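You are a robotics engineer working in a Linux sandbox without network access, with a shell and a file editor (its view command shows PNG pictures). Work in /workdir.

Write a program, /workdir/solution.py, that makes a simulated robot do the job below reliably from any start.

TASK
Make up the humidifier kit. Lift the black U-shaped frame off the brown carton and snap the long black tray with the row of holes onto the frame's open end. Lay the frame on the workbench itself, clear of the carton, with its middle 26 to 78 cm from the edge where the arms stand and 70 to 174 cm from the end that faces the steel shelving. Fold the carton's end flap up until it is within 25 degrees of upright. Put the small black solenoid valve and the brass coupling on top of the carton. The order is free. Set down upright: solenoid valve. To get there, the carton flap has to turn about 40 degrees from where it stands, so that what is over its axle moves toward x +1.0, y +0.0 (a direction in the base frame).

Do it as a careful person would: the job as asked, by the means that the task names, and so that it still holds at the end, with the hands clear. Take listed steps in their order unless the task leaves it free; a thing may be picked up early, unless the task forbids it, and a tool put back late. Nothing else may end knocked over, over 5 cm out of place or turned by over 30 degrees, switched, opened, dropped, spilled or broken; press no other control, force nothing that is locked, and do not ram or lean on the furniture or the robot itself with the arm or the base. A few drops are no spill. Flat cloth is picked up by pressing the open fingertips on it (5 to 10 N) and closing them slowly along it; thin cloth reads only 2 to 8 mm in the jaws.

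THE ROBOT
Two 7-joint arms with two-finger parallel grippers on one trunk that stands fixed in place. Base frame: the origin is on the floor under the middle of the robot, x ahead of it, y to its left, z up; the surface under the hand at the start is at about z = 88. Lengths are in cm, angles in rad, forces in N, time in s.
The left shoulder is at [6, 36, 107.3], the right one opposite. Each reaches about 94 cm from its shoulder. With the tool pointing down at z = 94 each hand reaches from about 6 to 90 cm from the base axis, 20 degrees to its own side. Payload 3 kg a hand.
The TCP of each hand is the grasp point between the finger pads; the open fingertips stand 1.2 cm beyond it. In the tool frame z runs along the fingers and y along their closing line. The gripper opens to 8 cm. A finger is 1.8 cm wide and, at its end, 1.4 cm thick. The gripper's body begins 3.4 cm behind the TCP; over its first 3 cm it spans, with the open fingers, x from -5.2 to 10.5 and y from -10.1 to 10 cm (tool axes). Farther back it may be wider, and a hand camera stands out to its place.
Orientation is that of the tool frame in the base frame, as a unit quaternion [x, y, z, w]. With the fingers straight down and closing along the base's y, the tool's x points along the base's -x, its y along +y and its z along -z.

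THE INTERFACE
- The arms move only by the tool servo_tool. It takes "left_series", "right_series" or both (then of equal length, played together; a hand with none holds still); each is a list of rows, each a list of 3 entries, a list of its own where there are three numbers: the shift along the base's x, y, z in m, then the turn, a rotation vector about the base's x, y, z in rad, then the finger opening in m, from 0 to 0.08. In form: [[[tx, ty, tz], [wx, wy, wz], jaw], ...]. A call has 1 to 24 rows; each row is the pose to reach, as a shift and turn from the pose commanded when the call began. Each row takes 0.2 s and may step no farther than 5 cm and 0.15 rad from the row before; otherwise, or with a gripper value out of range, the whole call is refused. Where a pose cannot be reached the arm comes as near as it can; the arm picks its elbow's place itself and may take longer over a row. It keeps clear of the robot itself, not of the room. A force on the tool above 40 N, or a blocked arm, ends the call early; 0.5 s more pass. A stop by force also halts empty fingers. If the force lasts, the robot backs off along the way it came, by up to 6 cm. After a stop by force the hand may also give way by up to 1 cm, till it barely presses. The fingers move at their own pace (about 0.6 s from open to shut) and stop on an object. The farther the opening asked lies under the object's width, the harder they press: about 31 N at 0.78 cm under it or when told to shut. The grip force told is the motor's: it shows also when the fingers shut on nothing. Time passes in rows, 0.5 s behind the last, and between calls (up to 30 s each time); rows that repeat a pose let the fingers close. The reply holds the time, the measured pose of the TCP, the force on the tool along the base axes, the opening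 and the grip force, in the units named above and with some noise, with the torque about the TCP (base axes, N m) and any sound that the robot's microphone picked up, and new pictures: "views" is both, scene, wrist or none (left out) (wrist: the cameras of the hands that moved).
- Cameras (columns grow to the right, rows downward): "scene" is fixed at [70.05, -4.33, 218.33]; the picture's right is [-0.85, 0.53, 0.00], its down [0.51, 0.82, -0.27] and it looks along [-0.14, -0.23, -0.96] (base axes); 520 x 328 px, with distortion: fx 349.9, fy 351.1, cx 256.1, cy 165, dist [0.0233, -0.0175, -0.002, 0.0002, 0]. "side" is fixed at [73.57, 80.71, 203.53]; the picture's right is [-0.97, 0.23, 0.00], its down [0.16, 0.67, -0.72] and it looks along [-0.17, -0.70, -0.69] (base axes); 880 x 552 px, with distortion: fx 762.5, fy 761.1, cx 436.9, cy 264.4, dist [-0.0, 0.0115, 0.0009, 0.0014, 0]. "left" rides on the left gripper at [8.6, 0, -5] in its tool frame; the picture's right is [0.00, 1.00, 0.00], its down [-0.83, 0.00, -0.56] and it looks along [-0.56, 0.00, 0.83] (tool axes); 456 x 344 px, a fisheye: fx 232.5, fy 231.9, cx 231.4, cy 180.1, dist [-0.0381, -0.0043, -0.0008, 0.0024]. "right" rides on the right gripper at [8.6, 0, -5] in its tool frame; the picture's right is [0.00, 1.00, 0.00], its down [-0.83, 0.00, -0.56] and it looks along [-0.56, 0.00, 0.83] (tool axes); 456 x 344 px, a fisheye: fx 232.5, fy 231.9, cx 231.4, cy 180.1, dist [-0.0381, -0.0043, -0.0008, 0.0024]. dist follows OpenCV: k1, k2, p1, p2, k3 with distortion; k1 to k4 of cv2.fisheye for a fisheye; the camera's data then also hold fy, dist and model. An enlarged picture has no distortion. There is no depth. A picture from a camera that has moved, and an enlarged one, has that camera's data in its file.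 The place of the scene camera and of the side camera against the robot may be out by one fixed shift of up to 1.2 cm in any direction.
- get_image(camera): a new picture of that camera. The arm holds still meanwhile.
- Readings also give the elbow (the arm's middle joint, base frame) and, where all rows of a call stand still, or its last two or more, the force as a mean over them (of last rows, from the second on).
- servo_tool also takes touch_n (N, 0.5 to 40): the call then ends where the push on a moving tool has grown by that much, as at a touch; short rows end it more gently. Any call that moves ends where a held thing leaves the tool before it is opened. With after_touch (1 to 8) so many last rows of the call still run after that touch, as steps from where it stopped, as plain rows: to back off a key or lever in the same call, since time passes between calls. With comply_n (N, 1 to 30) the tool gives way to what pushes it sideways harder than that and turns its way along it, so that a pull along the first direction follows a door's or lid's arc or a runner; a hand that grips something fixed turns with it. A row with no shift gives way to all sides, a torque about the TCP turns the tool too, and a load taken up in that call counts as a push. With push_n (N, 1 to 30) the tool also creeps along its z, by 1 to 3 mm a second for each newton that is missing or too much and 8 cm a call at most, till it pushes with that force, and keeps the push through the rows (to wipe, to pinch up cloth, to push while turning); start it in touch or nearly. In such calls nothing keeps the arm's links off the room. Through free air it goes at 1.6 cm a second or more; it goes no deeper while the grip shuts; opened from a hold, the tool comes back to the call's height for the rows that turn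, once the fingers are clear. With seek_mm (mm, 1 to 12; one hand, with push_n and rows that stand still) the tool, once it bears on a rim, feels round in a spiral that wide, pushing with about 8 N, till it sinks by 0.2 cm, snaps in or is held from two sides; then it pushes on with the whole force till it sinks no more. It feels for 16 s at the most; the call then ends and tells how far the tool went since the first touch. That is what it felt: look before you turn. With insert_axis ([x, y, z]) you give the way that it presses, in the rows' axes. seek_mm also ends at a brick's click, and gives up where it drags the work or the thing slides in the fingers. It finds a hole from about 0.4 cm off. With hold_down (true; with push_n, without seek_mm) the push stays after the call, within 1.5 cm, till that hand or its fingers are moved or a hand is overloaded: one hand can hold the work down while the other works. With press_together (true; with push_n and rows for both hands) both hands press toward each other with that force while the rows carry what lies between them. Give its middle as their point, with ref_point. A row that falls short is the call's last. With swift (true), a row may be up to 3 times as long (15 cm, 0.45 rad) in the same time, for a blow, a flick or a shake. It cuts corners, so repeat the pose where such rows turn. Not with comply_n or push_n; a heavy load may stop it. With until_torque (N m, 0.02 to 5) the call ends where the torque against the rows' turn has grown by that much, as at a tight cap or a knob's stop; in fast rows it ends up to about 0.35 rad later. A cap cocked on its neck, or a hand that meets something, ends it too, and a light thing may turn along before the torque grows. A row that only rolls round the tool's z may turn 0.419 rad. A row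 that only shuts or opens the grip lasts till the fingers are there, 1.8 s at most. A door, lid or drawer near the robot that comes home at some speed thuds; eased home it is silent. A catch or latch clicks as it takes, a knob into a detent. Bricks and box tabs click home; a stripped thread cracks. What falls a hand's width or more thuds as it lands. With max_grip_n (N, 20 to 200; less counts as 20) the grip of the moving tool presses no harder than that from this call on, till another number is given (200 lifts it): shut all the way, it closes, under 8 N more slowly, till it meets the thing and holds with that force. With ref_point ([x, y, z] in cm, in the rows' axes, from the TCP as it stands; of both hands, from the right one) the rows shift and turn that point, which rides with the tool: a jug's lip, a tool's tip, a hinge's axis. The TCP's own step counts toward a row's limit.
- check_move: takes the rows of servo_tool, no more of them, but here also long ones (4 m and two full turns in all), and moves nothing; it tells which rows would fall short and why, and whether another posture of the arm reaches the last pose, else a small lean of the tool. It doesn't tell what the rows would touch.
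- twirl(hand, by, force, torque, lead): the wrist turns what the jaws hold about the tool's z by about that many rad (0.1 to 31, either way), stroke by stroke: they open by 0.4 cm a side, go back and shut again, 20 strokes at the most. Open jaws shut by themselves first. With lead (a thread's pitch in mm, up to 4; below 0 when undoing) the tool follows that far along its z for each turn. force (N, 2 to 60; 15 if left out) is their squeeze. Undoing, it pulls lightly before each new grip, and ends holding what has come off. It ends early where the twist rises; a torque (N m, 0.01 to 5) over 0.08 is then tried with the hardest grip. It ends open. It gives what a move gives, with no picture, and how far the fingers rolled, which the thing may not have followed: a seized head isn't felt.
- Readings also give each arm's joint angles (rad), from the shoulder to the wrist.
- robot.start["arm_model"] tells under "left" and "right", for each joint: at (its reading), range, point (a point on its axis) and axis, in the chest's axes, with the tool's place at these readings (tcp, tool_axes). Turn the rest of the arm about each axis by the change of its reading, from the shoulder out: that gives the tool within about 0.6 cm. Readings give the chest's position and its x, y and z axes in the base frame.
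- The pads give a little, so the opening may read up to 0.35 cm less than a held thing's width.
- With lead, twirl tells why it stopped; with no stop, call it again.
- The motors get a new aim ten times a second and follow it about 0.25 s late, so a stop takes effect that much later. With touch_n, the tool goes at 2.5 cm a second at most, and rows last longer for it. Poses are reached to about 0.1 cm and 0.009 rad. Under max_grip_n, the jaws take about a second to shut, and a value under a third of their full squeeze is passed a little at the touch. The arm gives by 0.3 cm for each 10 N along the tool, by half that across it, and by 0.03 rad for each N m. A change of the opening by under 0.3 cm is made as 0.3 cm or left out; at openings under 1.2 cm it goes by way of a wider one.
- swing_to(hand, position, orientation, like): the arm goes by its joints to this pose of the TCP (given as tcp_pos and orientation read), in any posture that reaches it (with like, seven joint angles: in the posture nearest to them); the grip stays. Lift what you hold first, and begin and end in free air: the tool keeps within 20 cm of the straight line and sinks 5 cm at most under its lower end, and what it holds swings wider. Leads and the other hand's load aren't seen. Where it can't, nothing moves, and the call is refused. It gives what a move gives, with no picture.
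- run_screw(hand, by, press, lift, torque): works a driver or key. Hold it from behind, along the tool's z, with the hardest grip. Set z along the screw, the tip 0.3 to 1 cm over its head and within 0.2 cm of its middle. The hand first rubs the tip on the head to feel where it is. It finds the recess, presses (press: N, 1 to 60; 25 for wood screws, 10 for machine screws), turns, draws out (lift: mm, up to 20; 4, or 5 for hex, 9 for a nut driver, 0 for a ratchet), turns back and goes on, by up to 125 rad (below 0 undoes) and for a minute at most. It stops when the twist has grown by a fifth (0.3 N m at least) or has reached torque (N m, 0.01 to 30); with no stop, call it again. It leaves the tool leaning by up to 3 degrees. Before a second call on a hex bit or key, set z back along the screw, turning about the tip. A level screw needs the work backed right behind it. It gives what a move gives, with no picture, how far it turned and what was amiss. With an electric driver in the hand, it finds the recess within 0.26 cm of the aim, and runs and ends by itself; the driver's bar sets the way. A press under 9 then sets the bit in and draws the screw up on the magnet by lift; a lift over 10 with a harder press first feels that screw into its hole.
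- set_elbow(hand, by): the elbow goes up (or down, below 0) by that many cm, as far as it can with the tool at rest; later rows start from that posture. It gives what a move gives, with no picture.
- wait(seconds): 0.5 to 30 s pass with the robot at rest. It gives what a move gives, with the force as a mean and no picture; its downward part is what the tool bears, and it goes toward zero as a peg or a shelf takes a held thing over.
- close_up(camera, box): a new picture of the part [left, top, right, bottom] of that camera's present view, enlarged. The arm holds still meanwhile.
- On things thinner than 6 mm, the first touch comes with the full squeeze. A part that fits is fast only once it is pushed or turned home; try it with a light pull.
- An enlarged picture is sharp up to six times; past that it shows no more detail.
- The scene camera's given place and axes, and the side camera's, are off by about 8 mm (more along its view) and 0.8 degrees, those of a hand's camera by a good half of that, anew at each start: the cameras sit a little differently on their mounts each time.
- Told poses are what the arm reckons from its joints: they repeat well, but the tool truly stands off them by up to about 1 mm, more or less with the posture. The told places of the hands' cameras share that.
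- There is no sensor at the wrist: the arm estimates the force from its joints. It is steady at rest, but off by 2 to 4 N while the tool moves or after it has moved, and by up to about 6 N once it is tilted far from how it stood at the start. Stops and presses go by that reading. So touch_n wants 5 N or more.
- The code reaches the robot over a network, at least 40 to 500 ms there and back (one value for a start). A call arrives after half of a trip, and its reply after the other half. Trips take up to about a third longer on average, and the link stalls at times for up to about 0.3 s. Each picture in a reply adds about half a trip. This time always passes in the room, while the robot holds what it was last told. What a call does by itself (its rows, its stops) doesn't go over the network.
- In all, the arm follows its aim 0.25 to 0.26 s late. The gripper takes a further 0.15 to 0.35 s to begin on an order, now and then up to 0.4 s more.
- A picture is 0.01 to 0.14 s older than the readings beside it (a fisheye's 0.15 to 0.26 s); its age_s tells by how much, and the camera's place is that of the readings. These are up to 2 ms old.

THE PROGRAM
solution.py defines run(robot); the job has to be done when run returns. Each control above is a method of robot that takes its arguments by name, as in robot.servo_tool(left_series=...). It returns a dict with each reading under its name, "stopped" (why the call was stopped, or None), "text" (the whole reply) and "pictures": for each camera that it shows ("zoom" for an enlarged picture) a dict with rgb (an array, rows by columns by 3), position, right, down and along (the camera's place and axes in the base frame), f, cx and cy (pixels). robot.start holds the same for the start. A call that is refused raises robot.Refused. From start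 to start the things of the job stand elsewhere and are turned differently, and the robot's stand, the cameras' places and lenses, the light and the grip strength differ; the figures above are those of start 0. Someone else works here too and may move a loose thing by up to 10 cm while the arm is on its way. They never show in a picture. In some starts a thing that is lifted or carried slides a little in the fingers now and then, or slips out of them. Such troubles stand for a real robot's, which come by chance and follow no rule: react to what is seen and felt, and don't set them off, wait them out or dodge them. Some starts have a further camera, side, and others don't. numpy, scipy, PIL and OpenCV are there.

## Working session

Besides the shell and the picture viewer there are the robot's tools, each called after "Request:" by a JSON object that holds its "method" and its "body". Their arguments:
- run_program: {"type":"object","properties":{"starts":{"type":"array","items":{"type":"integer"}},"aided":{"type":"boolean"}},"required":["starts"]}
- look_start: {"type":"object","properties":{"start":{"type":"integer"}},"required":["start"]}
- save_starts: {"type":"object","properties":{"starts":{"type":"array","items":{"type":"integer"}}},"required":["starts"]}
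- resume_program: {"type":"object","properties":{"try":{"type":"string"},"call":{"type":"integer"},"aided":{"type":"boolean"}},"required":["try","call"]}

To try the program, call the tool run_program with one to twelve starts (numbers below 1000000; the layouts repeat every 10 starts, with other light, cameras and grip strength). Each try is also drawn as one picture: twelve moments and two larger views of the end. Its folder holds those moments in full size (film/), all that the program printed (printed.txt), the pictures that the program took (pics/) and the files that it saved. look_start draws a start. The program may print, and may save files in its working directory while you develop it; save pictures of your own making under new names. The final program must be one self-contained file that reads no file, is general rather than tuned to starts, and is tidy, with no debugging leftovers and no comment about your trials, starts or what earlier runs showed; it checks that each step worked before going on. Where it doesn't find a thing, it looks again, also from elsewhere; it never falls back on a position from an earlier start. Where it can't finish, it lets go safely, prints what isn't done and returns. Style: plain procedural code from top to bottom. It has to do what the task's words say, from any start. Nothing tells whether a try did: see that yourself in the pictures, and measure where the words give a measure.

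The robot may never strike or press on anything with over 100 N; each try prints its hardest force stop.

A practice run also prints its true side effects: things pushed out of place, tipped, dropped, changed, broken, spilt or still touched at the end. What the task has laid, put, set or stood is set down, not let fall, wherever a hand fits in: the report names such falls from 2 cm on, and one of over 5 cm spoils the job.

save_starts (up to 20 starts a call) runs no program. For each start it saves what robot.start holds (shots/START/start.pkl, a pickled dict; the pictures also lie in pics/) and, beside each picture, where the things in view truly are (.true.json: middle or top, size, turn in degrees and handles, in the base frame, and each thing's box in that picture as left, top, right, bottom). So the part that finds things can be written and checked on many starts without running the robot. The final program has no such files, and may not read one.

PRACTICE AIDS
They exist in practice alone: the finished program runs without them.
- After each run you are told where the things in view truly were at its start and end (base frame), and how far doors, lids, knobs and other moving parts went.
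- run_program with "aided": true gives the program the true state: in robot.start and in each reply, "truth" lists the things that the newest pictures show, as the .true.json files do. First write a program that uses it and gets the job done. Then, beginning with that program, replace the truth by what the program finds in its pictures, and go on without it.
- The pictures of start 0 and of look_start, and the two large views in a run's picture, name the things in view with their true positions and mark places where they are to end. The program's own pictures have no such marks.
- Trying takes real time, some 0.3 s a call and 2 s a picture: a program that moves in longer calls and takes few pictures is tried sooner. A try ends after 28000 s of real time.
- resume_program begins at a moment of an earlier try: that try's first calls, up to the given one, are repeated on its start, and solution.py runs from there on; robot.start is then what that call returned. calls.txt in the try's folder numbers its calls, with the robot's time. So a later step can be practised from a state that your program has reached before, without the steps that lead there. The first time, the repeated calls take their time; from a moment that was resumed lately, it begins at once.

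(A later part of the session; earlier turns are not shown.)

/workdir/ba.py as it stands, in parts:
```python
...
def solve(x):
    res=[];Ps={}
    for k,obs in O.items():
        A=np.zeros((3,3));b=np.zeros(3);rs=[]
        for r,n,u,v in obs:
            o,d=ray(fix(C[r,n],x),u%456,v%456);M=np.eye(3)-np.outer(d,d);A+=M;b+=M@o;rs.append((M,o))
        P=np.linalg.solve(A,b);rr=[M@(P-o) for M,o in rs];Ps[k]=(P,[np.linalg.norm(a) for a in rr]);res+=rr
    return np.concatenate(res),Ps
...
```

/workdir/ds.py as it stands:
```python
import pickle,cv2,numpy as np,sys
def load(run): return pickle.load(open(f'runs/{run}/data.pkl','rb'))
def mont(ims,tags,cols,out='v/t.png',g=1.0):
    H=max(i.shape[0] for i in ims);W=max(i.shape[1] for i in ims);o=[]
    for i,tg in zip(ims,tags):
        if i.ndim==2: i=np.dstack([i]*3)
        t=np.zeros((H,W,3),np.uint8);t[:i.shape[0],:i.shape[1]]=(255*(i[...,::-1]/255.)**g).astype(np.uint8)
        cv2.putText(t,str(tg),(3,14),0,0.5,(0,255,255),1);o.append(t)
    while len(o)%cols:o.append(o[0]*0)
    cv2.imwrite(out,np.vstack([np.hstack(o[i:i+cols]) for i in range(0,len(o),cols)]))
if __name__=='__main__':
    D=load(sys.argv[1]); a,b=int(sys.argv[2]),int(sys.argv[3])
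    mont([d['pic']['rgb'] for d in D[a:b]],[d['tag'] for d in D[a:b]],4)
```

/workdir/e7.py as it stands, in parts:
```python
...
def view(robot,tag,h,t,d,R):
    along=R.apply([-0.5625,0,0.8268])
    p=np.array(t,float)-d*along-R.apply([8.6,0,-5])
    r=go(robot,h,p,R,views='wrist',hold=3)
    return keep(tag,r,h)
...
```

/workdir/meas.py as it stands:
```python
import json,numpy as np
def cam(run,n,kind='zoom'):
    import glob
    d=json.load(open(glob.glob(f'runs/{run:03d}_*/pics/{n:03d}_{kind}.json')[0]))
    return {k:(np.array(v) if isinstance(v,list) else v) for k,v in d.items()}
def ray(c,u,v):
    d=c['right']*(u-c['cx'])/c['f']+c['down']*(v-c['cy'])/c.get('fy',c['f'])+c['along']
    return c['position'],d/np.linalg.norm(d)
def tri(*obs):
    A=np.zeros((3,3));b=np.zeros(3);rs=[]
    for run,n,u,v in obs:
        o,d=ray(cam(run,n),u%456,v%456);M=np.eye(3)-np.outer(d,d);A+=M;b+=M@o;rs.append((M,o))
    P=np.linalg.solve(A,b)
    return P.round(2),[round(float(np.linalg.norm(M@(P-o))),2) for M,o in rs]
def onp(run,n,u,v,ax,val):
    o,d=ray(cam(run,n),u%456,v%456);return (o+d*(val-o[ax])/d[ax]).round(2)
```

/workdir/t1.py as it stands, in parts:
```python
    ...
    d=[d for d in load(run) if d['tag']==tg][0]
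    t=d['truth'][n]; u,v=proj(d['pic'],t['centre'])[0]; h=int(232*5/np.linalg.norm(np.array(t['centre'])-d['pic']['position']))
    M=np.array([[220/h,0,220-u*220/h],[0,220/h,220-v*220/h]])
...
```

View /workdir/v/t.png

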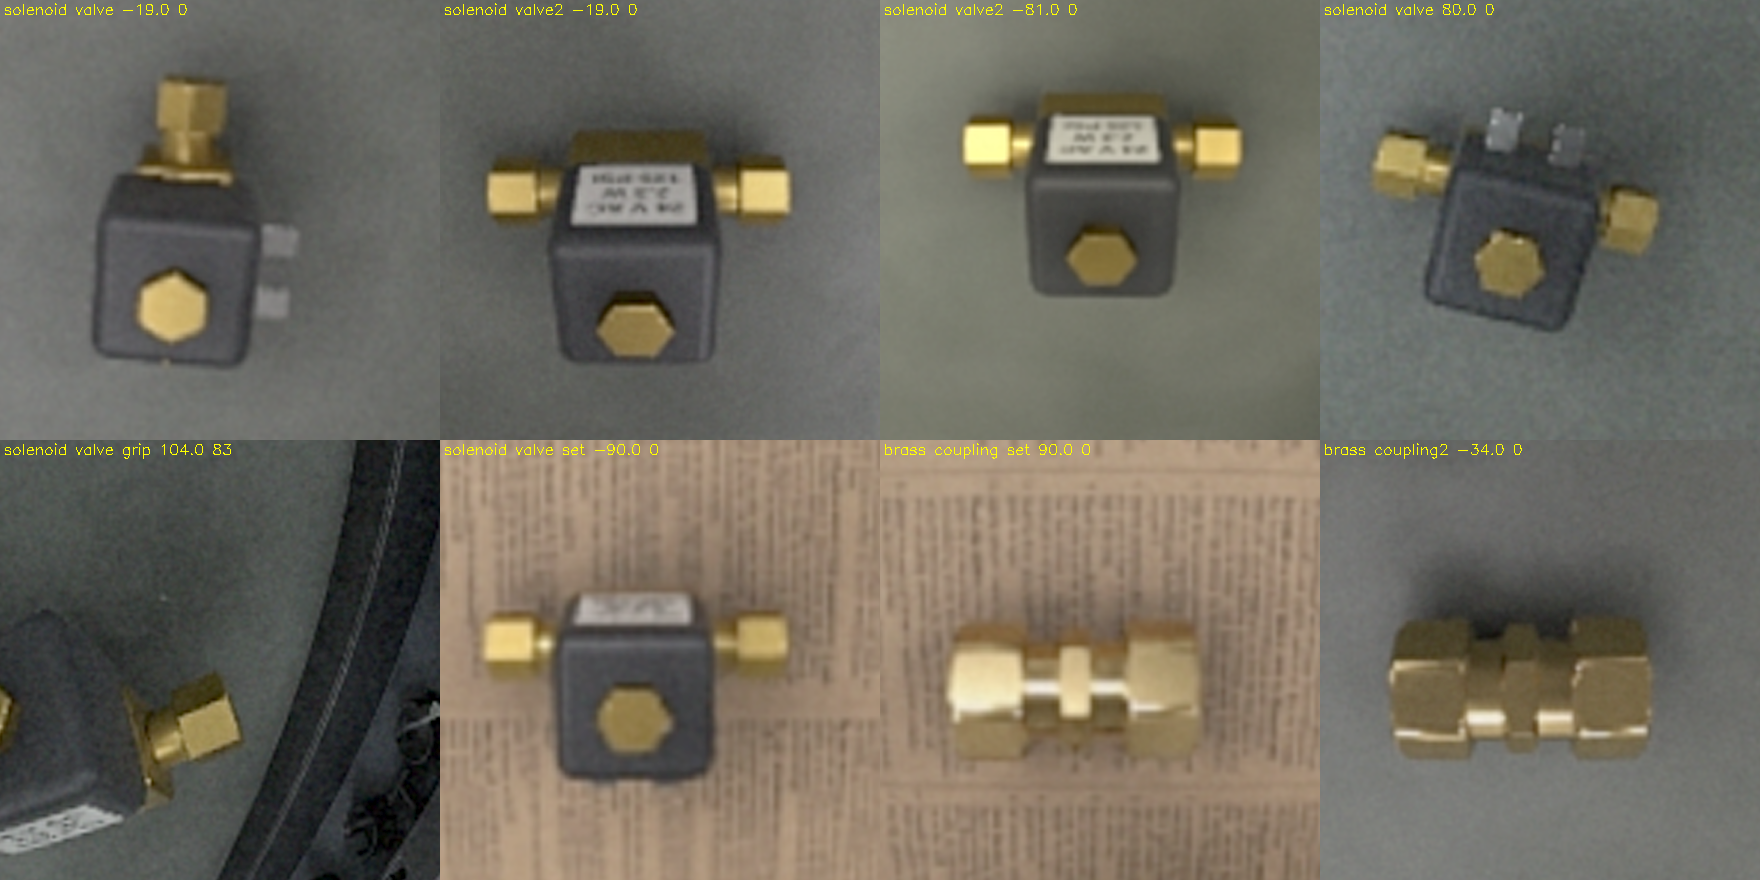

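```bash
cd /workdir && cat > p1_models.py <<'E'
"""Make up the humidifier kit with two arms and their hand cameras.

Lengths are in cm, angles in degrees, forces in N. A pose is (position, rotation) in the base frame.
"""
import itertools

import cv2
import numpy as np
from scipy.spatial import ConvexHull
from scipy.spatial.transform import Rotation

BENCH = 88.0
UP = np.array([0.0, 0.0, 1.0])
LENS_PLACE = np.array([8.6, 0.0, -5.0])
LENS_AXIS = np.array([-0.5625, 0.0, 0.8268])
DARK, BRASS, BROWN, PLAIN = range(4)


# ---------------------------------------------------------------- geometry

def unit(v):
    return v / (np.linalg.norm(v, axis=-1, keepdims=True) + 1e-12)


def turn(axes, *angles):
    """Turns about the named fixed axes, one after the other."""
    return Rotation.from_euler(axes, angles if len(angles) > 1 else angles[0], degrees=True)


def at(pose, points):
    return pose[0] + pose[1].apply(points)


def chain(a, b):
    return at(a, b[0]), a[1] * b[1]


def inverse(pose):
    return -pose[1].inv().apply(pose[0]), pose[1].inv()


def heading(pose):
    x = pose[1].apply([1, 0, 0])
    return np.degrees(np.arctan2(x[1], x[0]))


def tilt(pose):
    return np.degrees(np.arccos(np.clip(pose[1].apply(UP)[2], -1, 1)))


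# ---------------------------------------------------------------- shapes of the things

def box(xs, ys, zs):
    return np.array(list(itertools.product(xs, ys, zs)), float)


def rod(axis, ends, radius, sides, middle=(0, 0, 0)):
    """Corners of a regular prism along the x or z axis."""
    a = np.arange(sides) * 2 * np.pi / sides
    rings = [np.c_[np.full(sides, end), radius * np.cos(a), radius * np.sin(a)] for end in ends]
    return np.roll(np.vstack(rings), axis, axis=1) + middle


def mirrored(corners, axis):
    return [corners, corners * np.where(np.arange(3) == axis, -1, 1)]


def shape(parts, rests=(0,), half_turn=True):
    """A thing made of convex parts, given as (corners, tone); rests are its stable rolls about x."""
    planes, marks, owners = [], [], []
    for number, (corners, _) in enumerate(parts):
        hull = ConvexHull(corners)
        faces = np.unique(hull.equations.round(5) + 0.0, axis=0)
        planes.append(np.resize(faces, (12, 4)))
        for i, k in itertools.product(range(len(hull.simplices)), range(3)):
            j = hull.neighbors[i, k]
            first, second = hull.equations[i, :3], hull.equations[j, :3]
            if j > i and first @ second < 0.9999:
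                a, b = corners[np.delete(hull.simplices[i], k)]
                length = np.linalg.norm(b - a)
                count = int(np.clip(round(length / 0.4), 1, 30))
                for s in (np.arange(count) + 0.5) / count:
                    marks.append([a + s * (b - a), (b - a) / length, first, second])
                    owners.append(number)
    tones = np.array([tone for _, tone in parts])
    return dict(parts=parts, corners=np.vstack([c for c, _ in parts]), planes=np.array(planes), tones=tones,
                marks=np.array(marks), mark_tones=tones[owners], rests=rests, half_turn=half_turn)


def toned(tone, *parts):
    return [(corners, tone) for corners in parts]


def frame_parts():
    """Origin in the middle, the open end toward -y."""
    web = np.vstack([box((13.0, 13.2), (-19.8, 17.9), (-2.6, 2.6)), box((13.6,), (-19.8, 17.9), (0,))])
    rails = [r for rail in mirrored(box((12.2, 13.4), (-19.4, 17.9), (2.6, 2.85)), 2) for r in mirrored(rail, 0)]
    end = np.vstack([box((-13.4, 13.4), (15.7, 17.9), (-2.85, 2.85)), box((-1, 1), (18.7,), (-1, 1))])
    return toned(DARK, *mirrored(web, 0), *rails, end, box((-0.9, 0.9), (18, 19.8), (-0.8, 0.8)))


def tray_parts():
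    """Origin in the middle, long along x, the flanged open side up."""
    return toned(DARK, box((-12.8, 12.8), (-2.25, 2.25), (-0.7, 2.5)), box((-11.4, 11.4), (-3.55, 3.55), (2.3, 2.5)),
                 box((-13.2, 13.2), (-1.65, 1.65), (2.3, 2.5)), box((-12.05, 12.05), (-2.39, 2.39), (-2.5, -0.7)))


def valve_parts():
    """Origin under the middle of the foot, the ports along x."""
    nuts = mirrored(rod(0, (2.25, 3.4), 0.8, 6, (0, 0, 1.0)), 0)
    brass = toned(BRASS, *nuts, rod(0, (-2.3, 2.3), 0.5, 6, (0, 0, 1.0)), box((-1.5, 1.5), (-1.1, 1.1), (0, 2.2)),
                  rod(2, (5.5, 5.9), 0.72, 6))
    return brass + toned(DARK, box((-1.6, 1.6), (-1.5, 1.5), (2.3, 5.5)))


def coupling_parts():
    """Origin in the middle, long along x."""
    return toned(BRASS, *mirrored(rod(0, (1.0, 2.6), 1.55, 6), 0), rod(0, (-1, 1), 1.05, 8))


def carton_parts():
    """Origin in the middle of the top, the flap toward -x."""
    return toned(BROWN, box((-16.6, 16.6), (-12.5, 12.0), (0, 0.02))) + \
        toned(PLAIN, box((-17.3, 17.3), (-13.2, 13.2), (-5, 0)))


def finger_parts(jaw):
    """The fingers and their links in the tool frame."""
    inner = jaw / 2
    tip = box((-0.9, 0.9), (inner, inner + 1.5), (-1.3, 1.2))
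    link = np.vstack([box((-1.1, 1.1), (inner + 0.2, inner + 1.7), (-1.3,)),
                      box((-1.3, 1.3), (inner + 0.2, inner + 3.2), (-3.4,))])
    return mirrored(tip, 1) + mirrored(link, 1)


SHAPES = {
    "frame": shape(frame_parts(), half_turn=False),
    "tray": shape(tray_parts(), rests=(0, 76, 180)),
    "valve": shape(valve_parts(), rests=(0, 70)),
    "coupling": shape(coupling_parts()),
    "carton": shape(carton_parts(), half_turn=False),
}
E
cat > p2_vision.py <<'E'


# ---------------------------------------------------------------- pictures

MOUNTS = {}
BENCH_COLOUR = {}


def lens(picture, mount=None):
    """The camera's pose, corrected by what has been learnt about its mount."""
    mount = MOUNTS[picture["hand"]]["error"] if mount is None else mount
    return chain(picture["told"], (mount[:3], Rotation.from_rotvec(mount[3:])))


def pixels(picture, camera, points):
    local = (points - camera[0]) @ camera[1].as_matrix()
    radius = np.hypot(local[..., 0], local[..., 1]) + 1e-9
    angle = np.minimum(np.arctan2(radius, local[..., 2]), 1.6)
    scale = angle * np.polyval(np.r_[picture["dist"][::-1], 1], angle ** 2) / radius
    return np.stack([picture["cx"] + picture["f"] * scale * local[..., 0],
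                     picture["cy"] + picture["fy"] * scale * local[..., 1]], -1).astype(np.float32)


def sample(image, places):
    return cv2.remap(image, places, None, cv2.INTER_LINEAR, borderValue=(np.nan,) * 4)


def ramp(values, zero, one):
    return np.clip((values - zero) / (one - zero), 0, 1)


def plane_grid(xs, ys, z):
    return np.stack(np.meshgrid(xs, ys, [z], indexing="ij"), -1)[:, :, 0]


def develop(raw, hand, tool, jaw):
    """Adds maps of how dark, brass, brown and bench-like each pixel is; NaN where the own hand hides the view."""
    picture = dict(raw, hand=hand)
    axes = np.column_stack([raw["right"], raw["down"], raw["along"]])
    picture["told"] = np.array(raw["position"], float), Rotation.from_matrix(axes)
    MOUNTS.setdefault(hand, dict(error=np.zeros(6), weight=np.diag([0.35 ** -2] * 3 + [0.008 ** -2] * 3)))
    camera = lens(picture)
    rgb = cv2.GaussianBlur(raw["rgb"].astype(np.float32), (0, 0), 0.6)
    rows, columns = np.indices(rgb.shape[:2])
    hidden = (np.hypot(columns - raw["cx"], rows - raw["cy"]) > 0.95 * raw["f"]).astype(np.uint8)
    body = [box((-3, 3.4), (y, y + 1), (-4.2, -3.4)) for y in range(-10, 10)]
    for corners in finger_parts(jaw) + body:
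        outline = cv2.convexHull(pixels(picture, camera, at(tool, corners)).astype(np.int32))
        cv2.fillConvexPoly(hidden, outline, 1)
    rgb[cv2.dilate(hidden, np.ones((15, 15), np.uint8)) > 0] = np.nan
    if hand not in BENCH_COLOUR:
        ground = plane_grid(np.arange(40.0, 95), np.arange(-80.0, 40), BENCH)
        colours = sample(rgb, pixels(picture, camera, ground)).reshape(-1, 3)
        BENCH_COLOUR[hand] = np.nanmedian(colours[np.ptp(colours, axis=1) < 0.3 * colours.max(1)], axis=0)
    relative = (rgb + 6) / (BENCH_COLOUR[hand] + 6)
    light = relative.mean(2)
    red, blue = np.log(relative[..., 0] / relative[..., 1]), np.log(relative[..., 2] / relative[..., 1])
    brass = ramp(blue, -0.25, -0.6) * ramp(red, 0.6, 0.45) * ramp(light, 0.3, 0.5)
    brown = ramp(red, 0.02, 0.26) * ramp(light, 0.45, 0.9)
    dark = np.clip(1.3 - light, 0, 1.3) * 1.4 * (1 - brass)
    bench = ramp(np.hypot(red, blue), 0.13, 0.07) * ramp(light, 0.45, 0.6) * ramp(light, 1.8, 1.5)
    picture["maps"] = np.dstack([dark, brass, brown, bench]).astype(np.float32)
    return picture


def first_hit(model, origin, rays):
    """For rays in the model's own frame: how far along each meets it (inf if not), and the tone there."""
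    normals, offsets = model["planes"][..., :3], model["planes"][..., 3]
    rate = np.einsum("pfk,rk->rpf", normals, rays) + 1e-12
    reach = -(normals @ origin + offsets) / rate
    enter = np.where(rate < 0, reach, -np.inf).max(2)
    leave = np.where(rate > 0, reach, np.inf).min(2)
    enter[(enter > leave) | (leave < 0)] = np.inf
    nearest = enter.min(1)
    return nearest, np.where(np.isfinite(nearest), model["tones"][enter.argmin(1)], -1)


def outline(picture, camera, model, pose, others):
    """Visible points of the model's outline: places, outward directions, tones, and a pixel's size at each."""
    eye = at(inverse(pose), camera[0])
    spots, along, first, second = model["marks"].transpose(1, 0, 2)
    rays = spots - eye
    rim = (np.sum(rays * first, 1) * np.sum(rays * second, 1) < 0) & (model["mark_tones"] != PLAIN)
    spots, rays, tones = spots[rim], rays[rim], model["mark_tones"][rim]
    outward = unit(np.cross(rays, along[rim]))
    outward *= np.sign(np.sum(outward * (first + second)[rim], 1))[:, None]
    size = np.linalg.norm(rays, axis=1) / picture["f"]
    seen = first_hit(model, eye, rays + 0.01 * outward)[0] > 0.999
    for margin in (0.2, 2.5):
        seen &= first_hit(model, eye, rays + margin * size[:, None] * outward)[1] != tones
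    spots, outward = at(pose, spots), pose[1].apply(outward)
    for name, other in others.items():
        back = inverse(other)
        for margin in (-4, 4):
            rays = back[1].apply(spots + margin * size[:, None] * outward - camera[0])
            reach, tone = first_hit(SHAPES[name], at(back, camera[0]), rays)
            seen &= (reach > 1) & (tone != tones)
    return spots[seen], outward[seen], tones[seen], size[seen]


def profiles(picture, camera, marks, steps):
    """Each outline point's tone map, read across the outline at these steps (pixels, outward)."""
    spots, outward, tones, size = marks
    if not len(spots):
        return np.zeros((0, len(steps)))
    lines = spots[:, None] + (outward * size[:, None])[:, None] * steps[:, None]
    return sample(picture["maps"], pixels(picture, camera, lines))[np.arange(len(spots)), :, tones]


def edge_offsets(picture, camera, marks, span):
    """How far outside each outline point the picture's edge lies, and how much that can be trusted."""
    steps = np.arange(-span - 1.5, span + 1.6, 0.5)
    values = profiles(picture, camera, marks, steps)
    drop, steps = np.nan_to_num(values[:, :-4] - values[:, 4:]), steps[2:-2]
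    peaks = (drop[:, 1:-1] >= drop[:, :-2]) & (drop[:, 1:-1] > drop[:, 2:])
    merit = np.minimum(drop[:, 1:-1], 0.5) * peaks * np.exp(-0.7 * (steps[1:-1] / span) ** 2)
    rows, best = np.arange(len(drop)), merit.argmax(1) + 1
    before, peak, after = drop[rows, best - 1], drop[rows, best], drop[rows, best + 1]
    shift = np.clip(0.5 * (after - before) / np.maximum(2 * peak - before - after, 1e-6), -0.5, 0.5)
    return (steps[best] + 0.5 * shift) * marks[3], ramp(merit.max(1, initial=0), 0.04, 0.25)


def agreement(picture, model, pose, others):
    """The share of the model's outline that the picture bears out, and the share that is in view."""
    camera = lens(picture)
    marks = outline(picture, camera, model, pose, others)
    values = profiles(picture, camera, marks, np.array([-2.0, -1.2, 1.2, 2.0]))
    drop = values[:, :2].max(1, initial=0) - values[:, 2:].min(1, initial=9)
    known = np.isfinite(drop)
    return ramp(drop[known], 0.1, 0.35).sum() / (known.sum() + 3), known.sum() / (len(drop) + 1e-9)


def fit(pictures, model, pose, others, slack, spans=(8, 6, 4, 3, 2.5, 2.5), learn=False):
    """Moves the model until its outline lies on the edges of one hand's pictures.

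    slack is how far the pose may be out along and about the base axes. With learn, the camera's mount is fitted too.
    """
    mount = MOUNTS[pictures[0]["hand"]]
    error, start = mount["error"].copy(), pose
    prior = np.zeros((12, 12))
    prior[:6, :6] = np.diag(np.r_[slack[:3], np.radians(slack[3:])] ** -2.0)
    prior[6:, 6:] = mount["weight"] if learn else 1e9 * np.eye(6)
    for span in spans:
        rows, offsets, weights, sizes = [], [], [], []
        for picture in pictures:
            camera = lens(picture, error)
            spots, outward, _, size = marks = outline(picture, camera, model, pose, others)
            offset, trust = edge_offsets(picture, camera, marks, span)
            axes = camera[1].as_matrix()
            rows.append(np.hstack([outward, np.cross(spots - pose[0], outward),
                                   -outward @ axes, -np.cross(spots - camera[0], outward) @ axes]))
            offsets.append(offset)
            weights.append(trust / (1.5 * size) ** 2)
            sizes.append(size)
        rows, offsets, weights, sizes = (np.concatenate(v) for v in (rows, offsets, weights, sizes))
        strayed = np.r_[pose[0] - start[0], (pose[1] * start[1].inv()).as_rotvec(), error - mount["error"]]
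        step = np.zeros(12)
        for width in (1.0, 0.5, 0.25, 0.25):
            robust = weights / (1 + ((offsets - rows @ step) / (width * span * sizes)) ** 2)
            normal = rows.T @ (rows * robust[:, None]) + prior
            step = np.linalg.solve(normal, rows.T @ (robust * offsets) - prior @ strayed)
        pose = pose[0] + step[:3], Rotation.from_rotvec(step[3:6]) * pose[1]
        error += step[6:]
    if learn:
        mount.update(error=error, weight=np.linalg.inv(np.linalg.inv(normal)[6:, 6:]))
    return pose
E
cat > dv.py <<'E'
import sys,pickle,time
exec(open('p1_models.py').read()+open('p2_vision.py').read())
from ds import load,mont
NAMES={'frame':'new pad frame','tray':'clean distribution tray','valve':'solenoid valve','coupling':'brass coupling','carton':'water panel carton'}
def pics(run):
    MOUNTS.clear();BENCH_COLOUR.clear()
    D=load(run);o={}
    D=[D[1],D[2]]+[D[0]]+D[3:]
    for d in D:
        t=d['tag'];jaw=8
        if t in('framegrip','framelift'):jaw=3
        if t in('traygrip','trayturn'):jaw=4.5
        if t=='laid':jaw=6
        if t.endswith(' set') or t in('final','brass coupling','brass coupling2'):jaw=7
        p=develop(d['pic'],d['hand'],(d['tcp'],Rotation.from_quat(d['quat'])),jaw);p['truth']=d['truth'];p['tag']=t;o[t]=p
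    return o
def tpose(p,n):
    t=p['truth'][NAMES[n]];c=np.array(t['centre'])
    if n=='frame': return c,turn('z',t['yaw']-180)
    if n=='carton': return c+[0,0,2.5],turn('z',t['yaw'])
    if n=='valve': R=turn('z',t['yaw']); return c-R.apply([0,0.45,2.95]),R
    return c,turn('z',t['yaw'])
def draw(p,things,k=2,crop=None,g=0.7):
    im=(255*(p['rgb']/255.)**g).astype(np.uint8)
    im[np.isnan(p['maps'][...,0])]//=np.array([1,2,2],np.uint8)
    im=cv2.resize(im,None,fx=k,fy=k,interpolation=cv2.INTER_CUBIC)
    cam=lens(p)
    for n,ps in things.items():
        m=outline(p,cam,SHAPES[n],ps,{a:b for a,b in things.items() if a!=n})
        for (u,v),t in zip(pixels(p,cam,m[0]),m[2]):
            cv2.circle(im,(int(((u+.5)*k-.5)*8),int(((v+.5)*k-.5)*8)),6,[(0,255,0),(255,0,0),(0,255,255)][t],-1,shift=3)
    if crop is not None:
        u,v=(pixels(p,cam,np.array(crop[0],float))*k).astype(int);h=crop[1]
        im=cv2.copyMakeBorder(im,h,h,h,h,0)[v:v+2*h,u:u+2*h]
    return im
REST=(3,3,.02,.2,.2,20)
def show(ps): return np.round(ps[0],2).tolist(),np.round(ps[1].as_euler('xyz',degrees=True),2).tolist()
E
cat > t2.py <<'E'
from dv import *
P=pics('011_start12')
ims=[];tags=[]
for t in ['survey_r','carton2','solenoid valve set']:
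    p=P[t];ims.append(draw(p,{},1));tags.append(t)
    m=np.nan_to_num(p['maps'])
    ims+= [(np.clip(m[...,0]/1.8,0,1)*255).astype(np.uint8),(np.dstack([m[...,1],m[...,1]*0,m[...,2]])*255).astype(np.uint8),(m[...,3]*255).astype(np.uint8)];tags+=['dark','brass/brown','bench']
mont(ims,tags,4);print(BENCH_COLOUR)
E
python t2.py
```

```text
{'right': array([71.79847 , 73.1977  , 68.803505], dtype=float32), 'left': array([82.275154, 86.18506 , 85.221   ], dtype=float32)}
```

View /workdir/v/t.png

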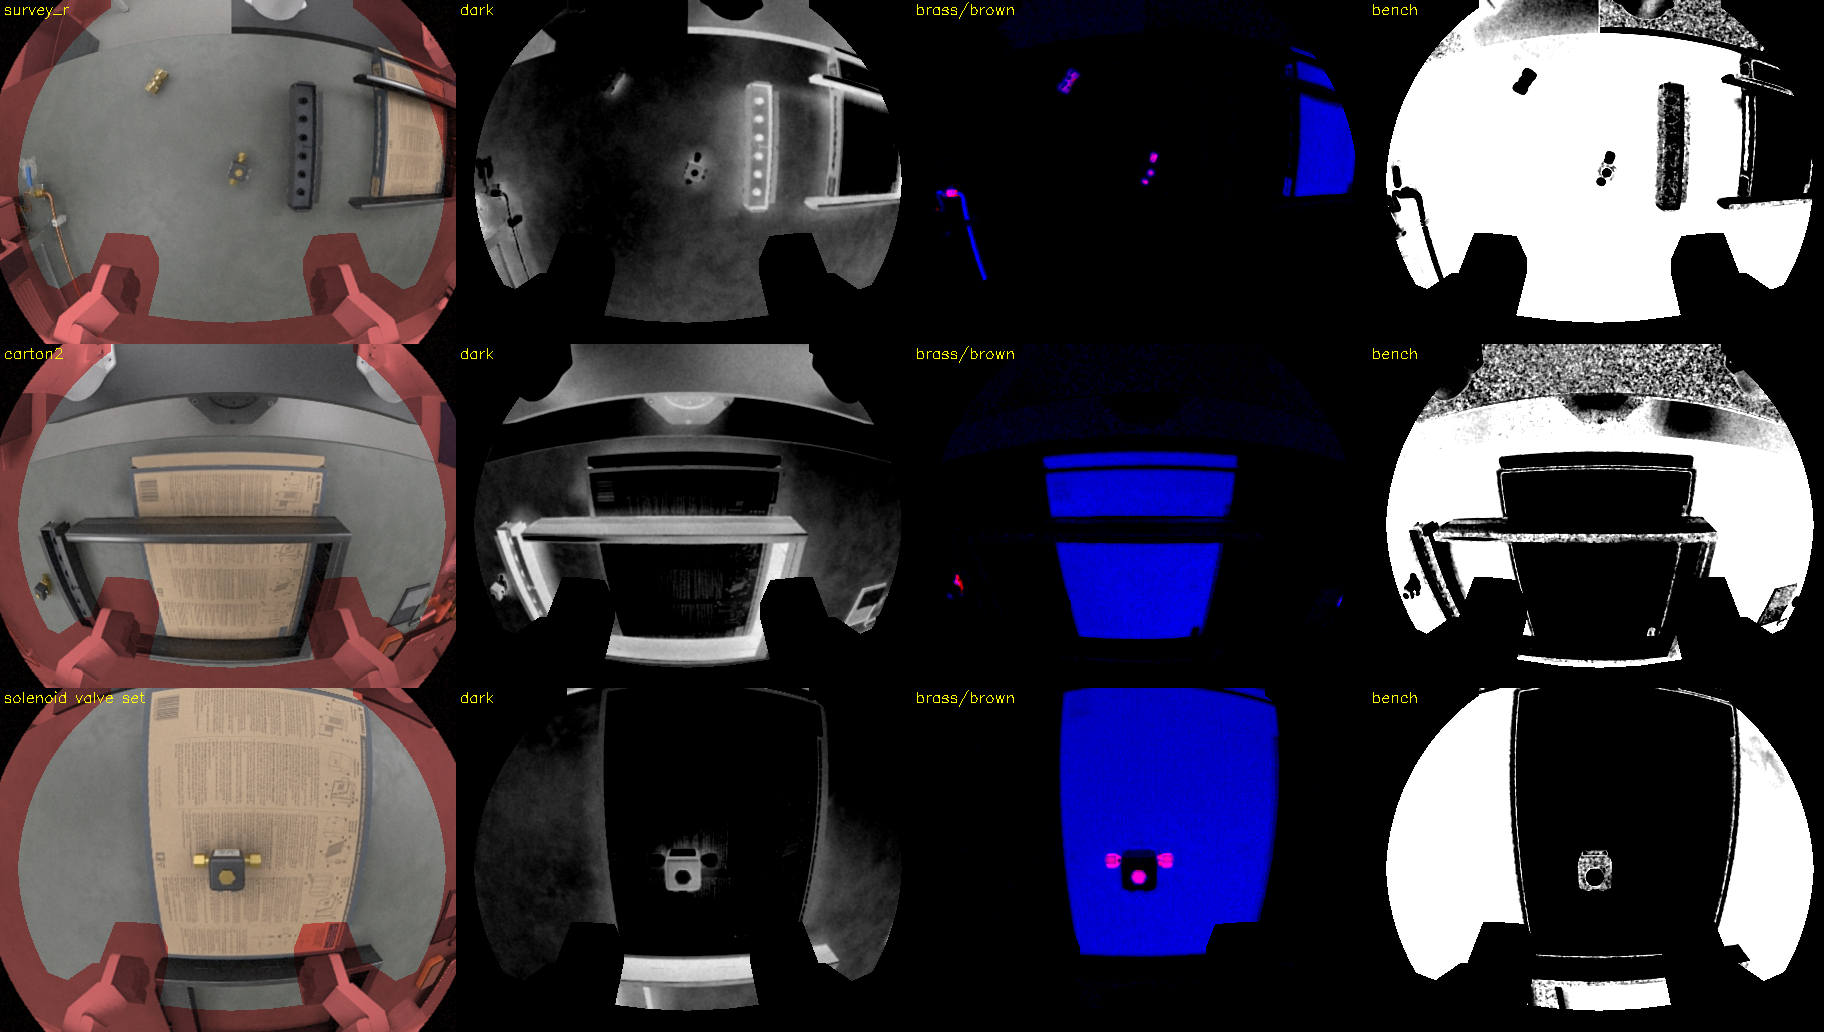

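```bash
cd /workdir && cat > t3.py <<'E'
from dv import *
ims=[];tags=[]
for run in ['011_start0','011_start11','011_start12','011_start13','011_start15']:
    P=pics(run);t0=time.time()
    T=tpose(P['tray0'],'tray');F0=tpose(P['tray0'],'frame')
    V=[P[t] for t in('tray90','tray-90','tray0')]
    a=fit(V,SHAPES['tray'],(T[0]+[.3,.3,0],T[1]),{},REST,learn=True)
    a=fit(V,SHAPES['tray'],a,{},REST,spans=(3,2.5))
    print(run,'tray',show(a),'err',np.round(a[0]-T[0],2),[round(agreement(p,SHAPES['tray'],a,{})[0],2) for p in V])
    print('   mount',np.round(MOUNTS['right']['error'][:3],2),np.round(np.degrees(MOUNTS['right']['error'][3:]),2),np.round(np.sqrt(np.diag(np.linalg.inv(MOUNTS['right']['weight'])))*[1,1,1,57,57,57],2))
    F=tpose(P['air0'],'frame')
    for tg in (['air0'],['air35'],['air65'],['air0','air35','air65']):
        f=fit([P[t] for t in tg],SHAPES['frame'],F,{},(1,1,1,3,3,3))
        print('   frame',tg,np.round(f[0]-F[0],2),show(f)[1],'end',np.round(at(f,[0,-19.8,0]),2),[round(agreement(P[t],SHAPES['frame'],f,{})[0],2) for t in tg])
    print('   ',[P[t]['truth']['new pad frame']['centre'] for t in('air0','air35','air65','tray0b')],P['air65']['truth']['new pad frame']['foot_top_z'],time.time()-t0)
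    if run=='011_start12':
        ims=[draw(p,{'tray':a}) for p in V[1:]]+[draw(P[t],{'frame':f}) for t in('air0','air35')]
mont(ims,['']*4,2)
E
python t3.py
```

```text
011_start0 tray ([55.3, -35.1, 90.5], [0.03, 0.03, 0.18]) err [ 0.3 -0.1 -0. ] [np.float64(0.82), np.float64(0.4), np.float64(0.65)]
   mount [ 0.41  0.3  -0.47] [-0.24 -0.07 -0.15] [0.16 0.12 0.05 0.29 0.32 0.44]
   frame ['air0'] [-0.01 -0.03  0.57] [0.1, -0.36, 0.03] end [ 53.6  -24.53 102.44] [np.float64(0.97)]
   frame ['air35'] [ 0.04 -0.33  0.4 ] [0.09, 0.12, -0.06] end [ 53.62 -24.83 102.27] [np.float64(0.8)]
   frame ['air65'] [ 0.29 -0.4  -0.29] [-1.66, -0.7, -1.42] end [ 53.39 -24.89 102.18] [np.float64(0.71)]
   frame ['air0', 'air35', 'air65'] [ 0.12 -0.09  0.46] [-0.16, 1.06, -0.09] end [ 53.69 -24.59 102.41] [np.float64(0.96), np.float64(0.78), np.float64(0.57)]
    [[53.6, -4.7, 101.9], [53.6, -4.7, 101.8], [53.6, -4.7, 101.8], [53.6, -4.7, 101.9]] [98.9, 104.8] 0.22901630401611328
011_start11 tray ([50.37, -35.1, 90.49], [0.01, 0.05, -0.39]) err [ 0.37 -0.1  -0.01] [np.float64(0.74), np.float64(0.38), np.float64(0.67)]
   mount [-0.    0.42 -1.12] [-0.29 -0.05 -0.02] [0.16 0.13 0.05 0.3  0.32 0.44]
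   frame ['air0'] [0.01 0.02 0.63] [0.56, -0.31, -0.55] end [ 48.32 -24.48 102.24] [np.float64(0.96)]
   frame ['air35'] [ 0.18 -0.34  0.5 ] [0.76, 0.13, -0.71] end [ 48.44 -24.84 102.03] [np.float64(0.75)]
   frame ['air65'] [-0.07 -0.57 -0.16] [-1.41, 1.08, 0.29] end [ 48.54 -25.06 102.13] [np.float64(0.63)]
   frame ['air0', 'air35', 'air65'] [ 0.19 -0.06  0.53] [0.45, 0.97, -0.69] end [ 48.45 -24.56 102.18] [np.float64(0.94), np.float64(0.74), np.float64(0.55)]
    [[48.5, -4.7, 101.8], [48.5, -4.7, 101.8], [48.5, -4.7, 101.8], [48.5, -4.7, 101.8]] [98.9, 104.7] 0.22320270538330078
011_start12 tray ([50.65, -34.38, 90.5], [-0.04, -0.11, 0.48]) err [0.65 0.62 0.  ] [np.float64(0.59), np.float64(0.33), np.float64(0.28)]
   mount [-0.23 -0.03  0.38] [-0.1  -0.19  0.  ] [0.16 0.15 0.07 0.37 0.35 0.44]
   frame ['air0'] [ 0.47 -0.8   0.47] [0.21, 0.07, 0.2] end [ 49.14 -25.3  102.2 ] [np.float64(0.96)]
   frame ['air35'] [ 0.51 -1.   -0.04] [0.26, -0.02, 0.29] end [ 49.21 -25.5  101.67] [np.float64(0.72)]
   frame ['air65'] [ 0.58 -0.84 -0.58] [-0.55, 0.35, -0.02] end [ 49.17 -25.33 101.41] [np.float64(0.65)]
   frame ['air0', 'air35', 'air65'] [ 0.49 -0.85  0.03] [1.21, 0.46, 0.21] end [ 49.16 -25.35 101.41] [np.float64(0.78), np.float64(0.65), np.float64(0.68)]
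    [[48.6, -4.7, 101.8], [48.6, -4.8, 101.8], [48.6, -4.8, 101.8], [48.6, -4.8, 101.8]] [98.9, 104.8] 0.2357323169708252
011_start13 tray ([50.12, -34.98, 90.49], [-0.04, -0.04, -0.6]) err [ 0.12  0.02 -0.01] [np.float64(0.89), np.float64(0.35), np.float64(0.57)]
   mount [-0.01 -0.06 -0.83] [ 0.04 -0.02 -0.01] [0.16 0.13 0.05 0.3  0.32 0.44]
   frame ['air0'] [0.2  0.1  0.45] [1.85, 0.32, -0.49] end [ 48.53 -24.39 100.71] [np.float64(0.95)]
   frame ['air35'] [ 0.28 -0.01  0.38] [1.95, 0.42, -0.43] end [ 48.62 -24.5  100.61] [np.float64(0.86)]
   frame ['air65'] [-0.01 -0.24 -0.2 ] [-0.4, 1.13, 0.86] end [ 48.79 -24.74 100.84] [np.float64(0.63)]
   frame ['air0', 'air35', 'air65'] [0.29 0.03 0.43] [1.9, 0.97, -0.49] end [ 48.61 -24.46 100.68] [np.float64(0.94), np.float64(0.85), np.float64(0.59)]
    [[48.5, -4.7, 100.9], [48.5, -4.6, 100.9], [48.5, -4.7, 100.9], [48.5, -4.7, 100.9]] [97.6, 104.1] 0.22815418243408203
011_start15 tray ([50.3, -24.96, 90.49], [-0.01, -0.0, 0.47]) err [ 0.3   0.04 -0.01] [np.float64(0.77), np.float64(0.37), np.float64(0.74)]
   mount [-0.06 -0.32 -1.36] [ 0.09 -0.33 -0.12] [0.16 0.13 0.06 0.3  0.32 0.44]
   frame ['air0'] [-0.13  0.18  0.79] [0.29, -0.1, 0.18] end [ 48.43 -14.42 102.7 ] [np.float64(0.89)]
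   frame ['air35'] [-0.13 -0.19  0.77] [0.53, 0.11, 0.42] end [ 48.51 -14.79 102.59] [np.float64(0.68)]
   frame ['air65'] [ 0.34 -0.21 -0.08] [-1.77, -1.54, -1.62] end [ 48.26 -14.79 102.53] [np.float64(0.6)]
   frame ['air0', 'air35', 'air65'] [-0.04  0.01  0.84] [0.29, 0.85, 0.37] end [ 48.58 -14.59 102.74] [np.float64(0.86), np.float64(0.68), np.float64(0.51)]
    [[48.5, 5.2, 102.0], [48.5, 5.2, 102.0], [48.5, 5.2, 102.0], [48.5, 5.2, 102.0]] [99.0, 105.0] 0.23040056228637695
```

View /workdir/v/t.png

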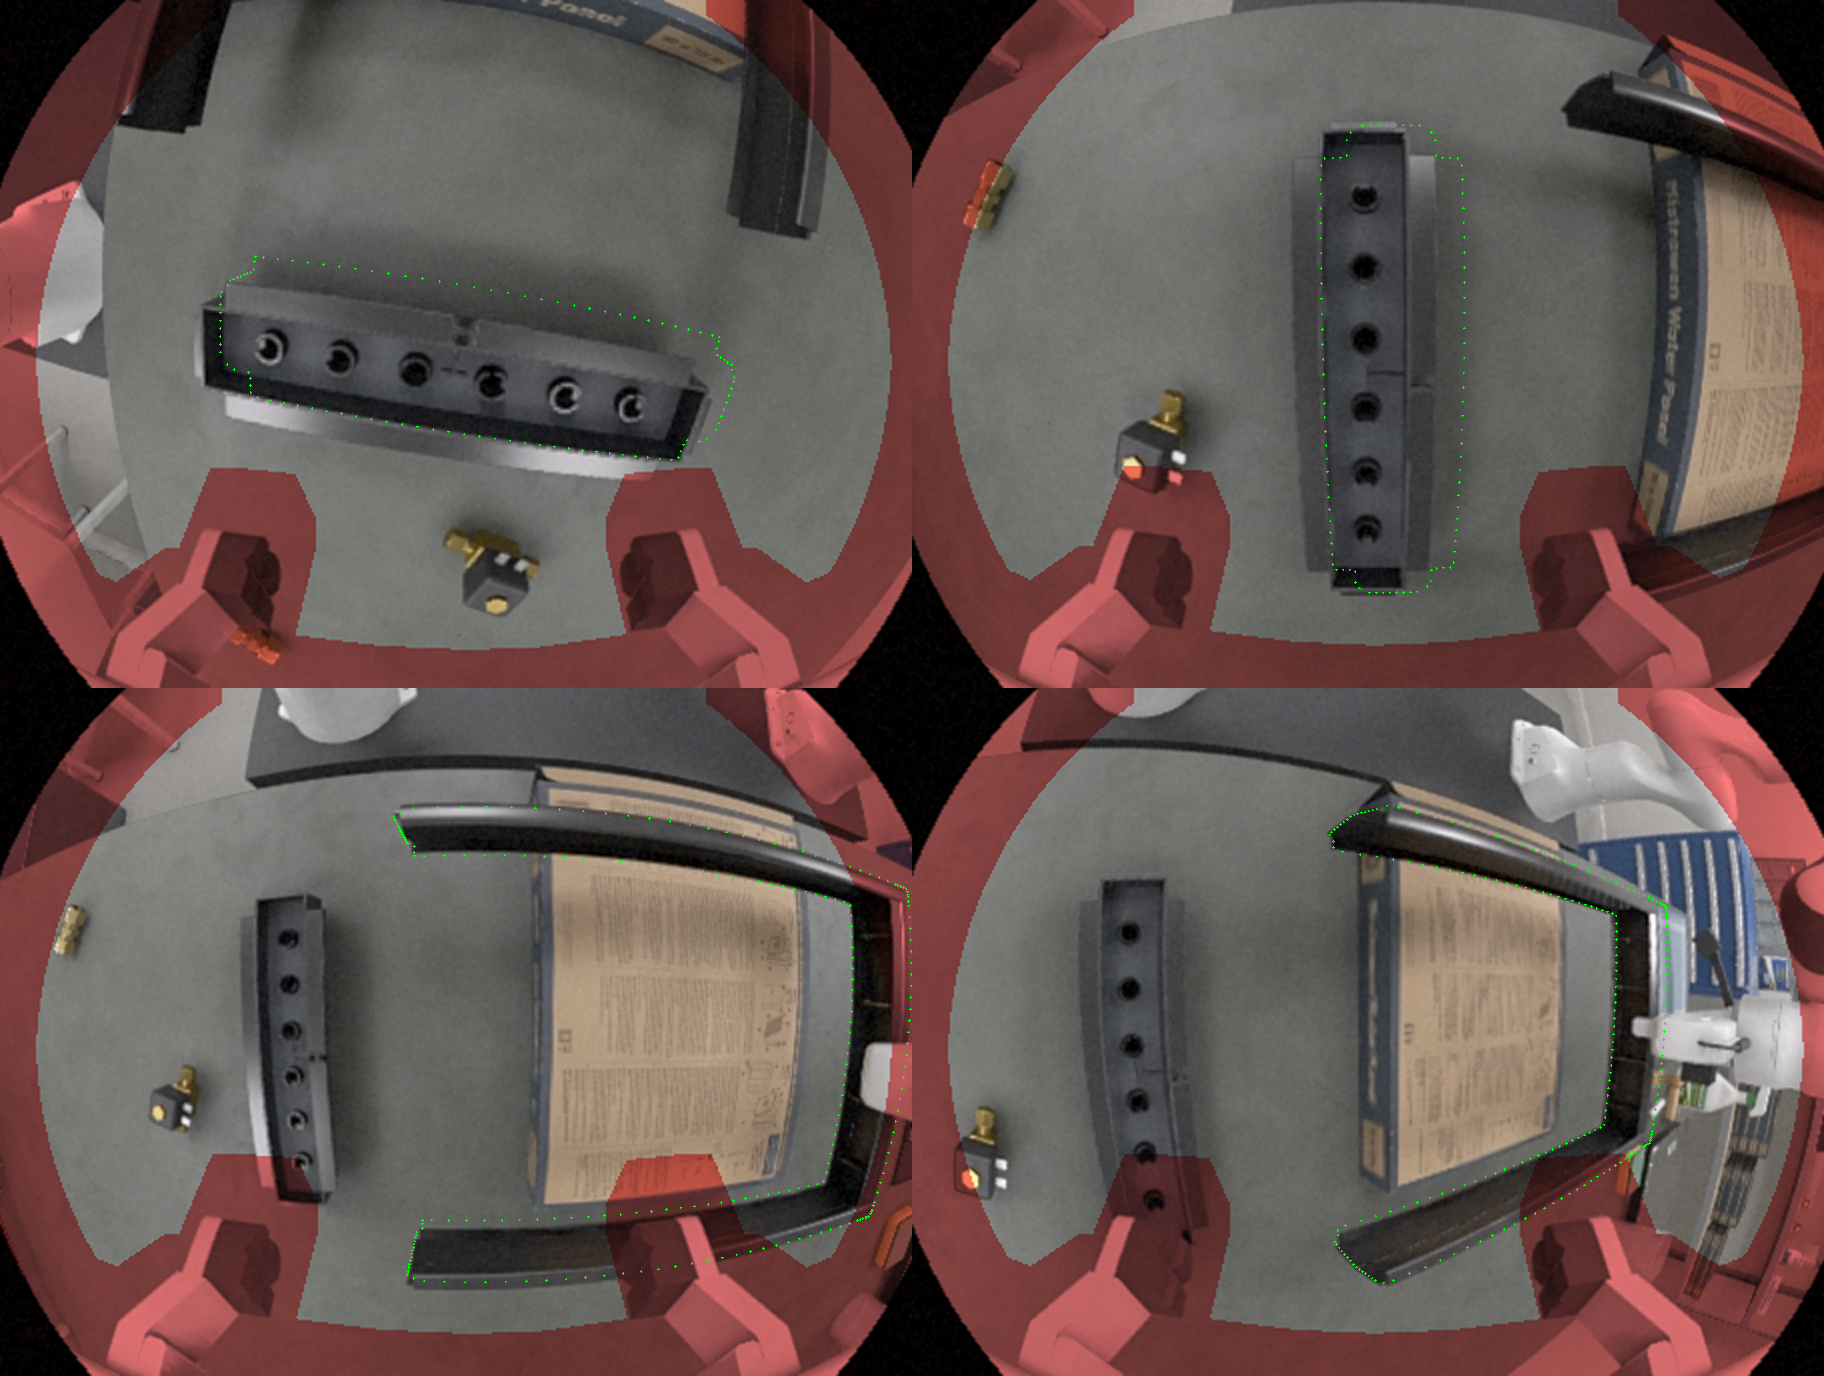

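```bash
cd /workdir && cat > t4.py <<'E'
from dv import *
ims=[];tags=[]
for run,tg in [('011_start0','tray0'),('011_start11','tray0'),('011_start13','tray0b'),('011_start15','tray0'),('011_start15','air0'),('011_start0','air0')]:
    p=pics(run)[tg];T=tpose(p,'tray')
    u,v=pixels(p,lens(p),T[0]).astype(int)
    ims.append(cv2.resize(p['rgb'][20:320,u-45:u+45],None,fx=3.2,fy=3.2,interpolation=cv2.INTER_CUBIC));tags.append(run[4:]+tg)
mont(ims,tags,6,g=0.6)
E
python t4.py; ls runs/00*/pics | grep -c zoom; ls runs/003_start0/pics runs/002_start0/pics | grep zoom.png | tr '\n' ' '; cat ba.py | head -40
```

```text
74
003_zoom.png 004_zoom.png 005_zoom.png 008_zoom.png 009_zoom.png 010_zoom.png 012_zoom.png 013_zoom.png 014_zoom.png 017_zoom.png 019_zoom.png 020_zoom.png 021_zoom.png 024_zoom.png 004_zoom.png 006_zoom.png 008_zoom.png 011_zoom.png 012_zoom.png 014_zoom.png 015_zoom.png 018_zoom.png 020_zoom.png 023_zoom.png 027_zoom.png 028_zoom.png 029_zoom.png 031_zoom.png 032_zoom.png 033_zoom.png 036_zoom.png from meas import *
from scipy.optimize import least_squares
from scipy.spatial.transform import Rotation as Rot
O={
'near top rail inner':((3,4,176,357),(3,14,690,733),(3,18,1601,813)),
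'near top rail outer':((3,4,244,357),(3,14,690,659)),
'near bottom rail outer':((3,4,245,89),(3,18,1602,562)),
'near web apex outer':((3,4,254,211),(3,14,665,632),(3,18,1580,648)),
'near web top outer':((3,4,233,349),(3,14,664,666),(3,18,1578,770)),
'near web top inner':((3,4,221,349),(3,14,665,677)),
'far top rail inner':((3,6,715,357),(3,11,1603,156),(3,8,1174,347)),
'far top rail outer':((3,6,647,357),(3,11,1603,247),(3,8,1114,358)),
'far web top inner':((3,6,674,349),(3,11,1578,219),(3,8,1125,343)),
'far bottom rail inner':((3,6,715,89),(3,8,1174,95)),
'body top corner -x,-y':((2,3,595,78),(2,8,767,661),(2,24,1479,750)),
'body top corner -x,+y':((2,3,759,80),(2,8,744,767),(2,19,1510,194),(2,24,1685,752)),
'flange -x,-y':((2,3,548,138),(2,8,726,630),(2,24,1426,795),(2,19,1554,341)),
'flange -x,+y':((2,3,805,141),(2,8,697,797),(2,24,1738,797),(2,19,1563,171)),
'tab -x,-y':((2,3,616,61),(2,8,778,674),(2,24,1504,737),(2,19,1497,287)),
'tab -x,+y':((2,3,738,63),(2,8,760,753),(2,24,1659,739),(2,19,1496,204)),
'skirt -x,-y':((2,8,690,584),(2,24,1494,643)),
'skirt -x,+y':((2,19,1596,126),(2,24,1673,643)),
'bodybot -x,-y':((2,8,723,598),(2,24,1492,676)),
'bodybot -x,+y':((2,19,1560,133),(2,24,1676,677)),
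'body top corner +x,-y':((2,5,1521,338),(2,10,1493,679),(2,21,696,772)),
'body top corner +x,+y':((2,5,1650,339),(2,10,1554,765),(2,21,768,704)),
'flange +x,-y':((2,5,1481,302),(2,10,1501,646),(2,21,645,784)),
'flange +x,+y':((2,5,1690,303),(2,10,1604,783),(2,21,756,662))}
C={(o[0],o[1]):cam(o[0],o[1]) for v in O.values() for o in v}
def fix(c,x):
    M=np.c_[c['right'],c['down'],c['along']];N=M@Rot.from_rotvec(x[3:6]).as_matrix()
    return dict(c,position=c['position']+M@x[:3],right=N[:,0],down=N[:,1],along=N[:,2])
def solve(x):
    res=[];Ps={}
    for k,obs in O.items():
        A=np.zeros((3,3));b=np.zeros(3);rs=[]
        for r,n,u,v in obs:
            o,d=ray(fix(C[r,n],x),u%456,v%456);M=np.eye(3)-np.outer(d,d);A+=M;b+=M@o;rs.append((M,o))
        P=np.linalg.solve(A,b);rr=[M@(P-o) for M,o in rs];Ps[k]=(P,[np.linalg.norm(a) for a in rr]);res+=rr
    return np.concatenate(res),Ps
```

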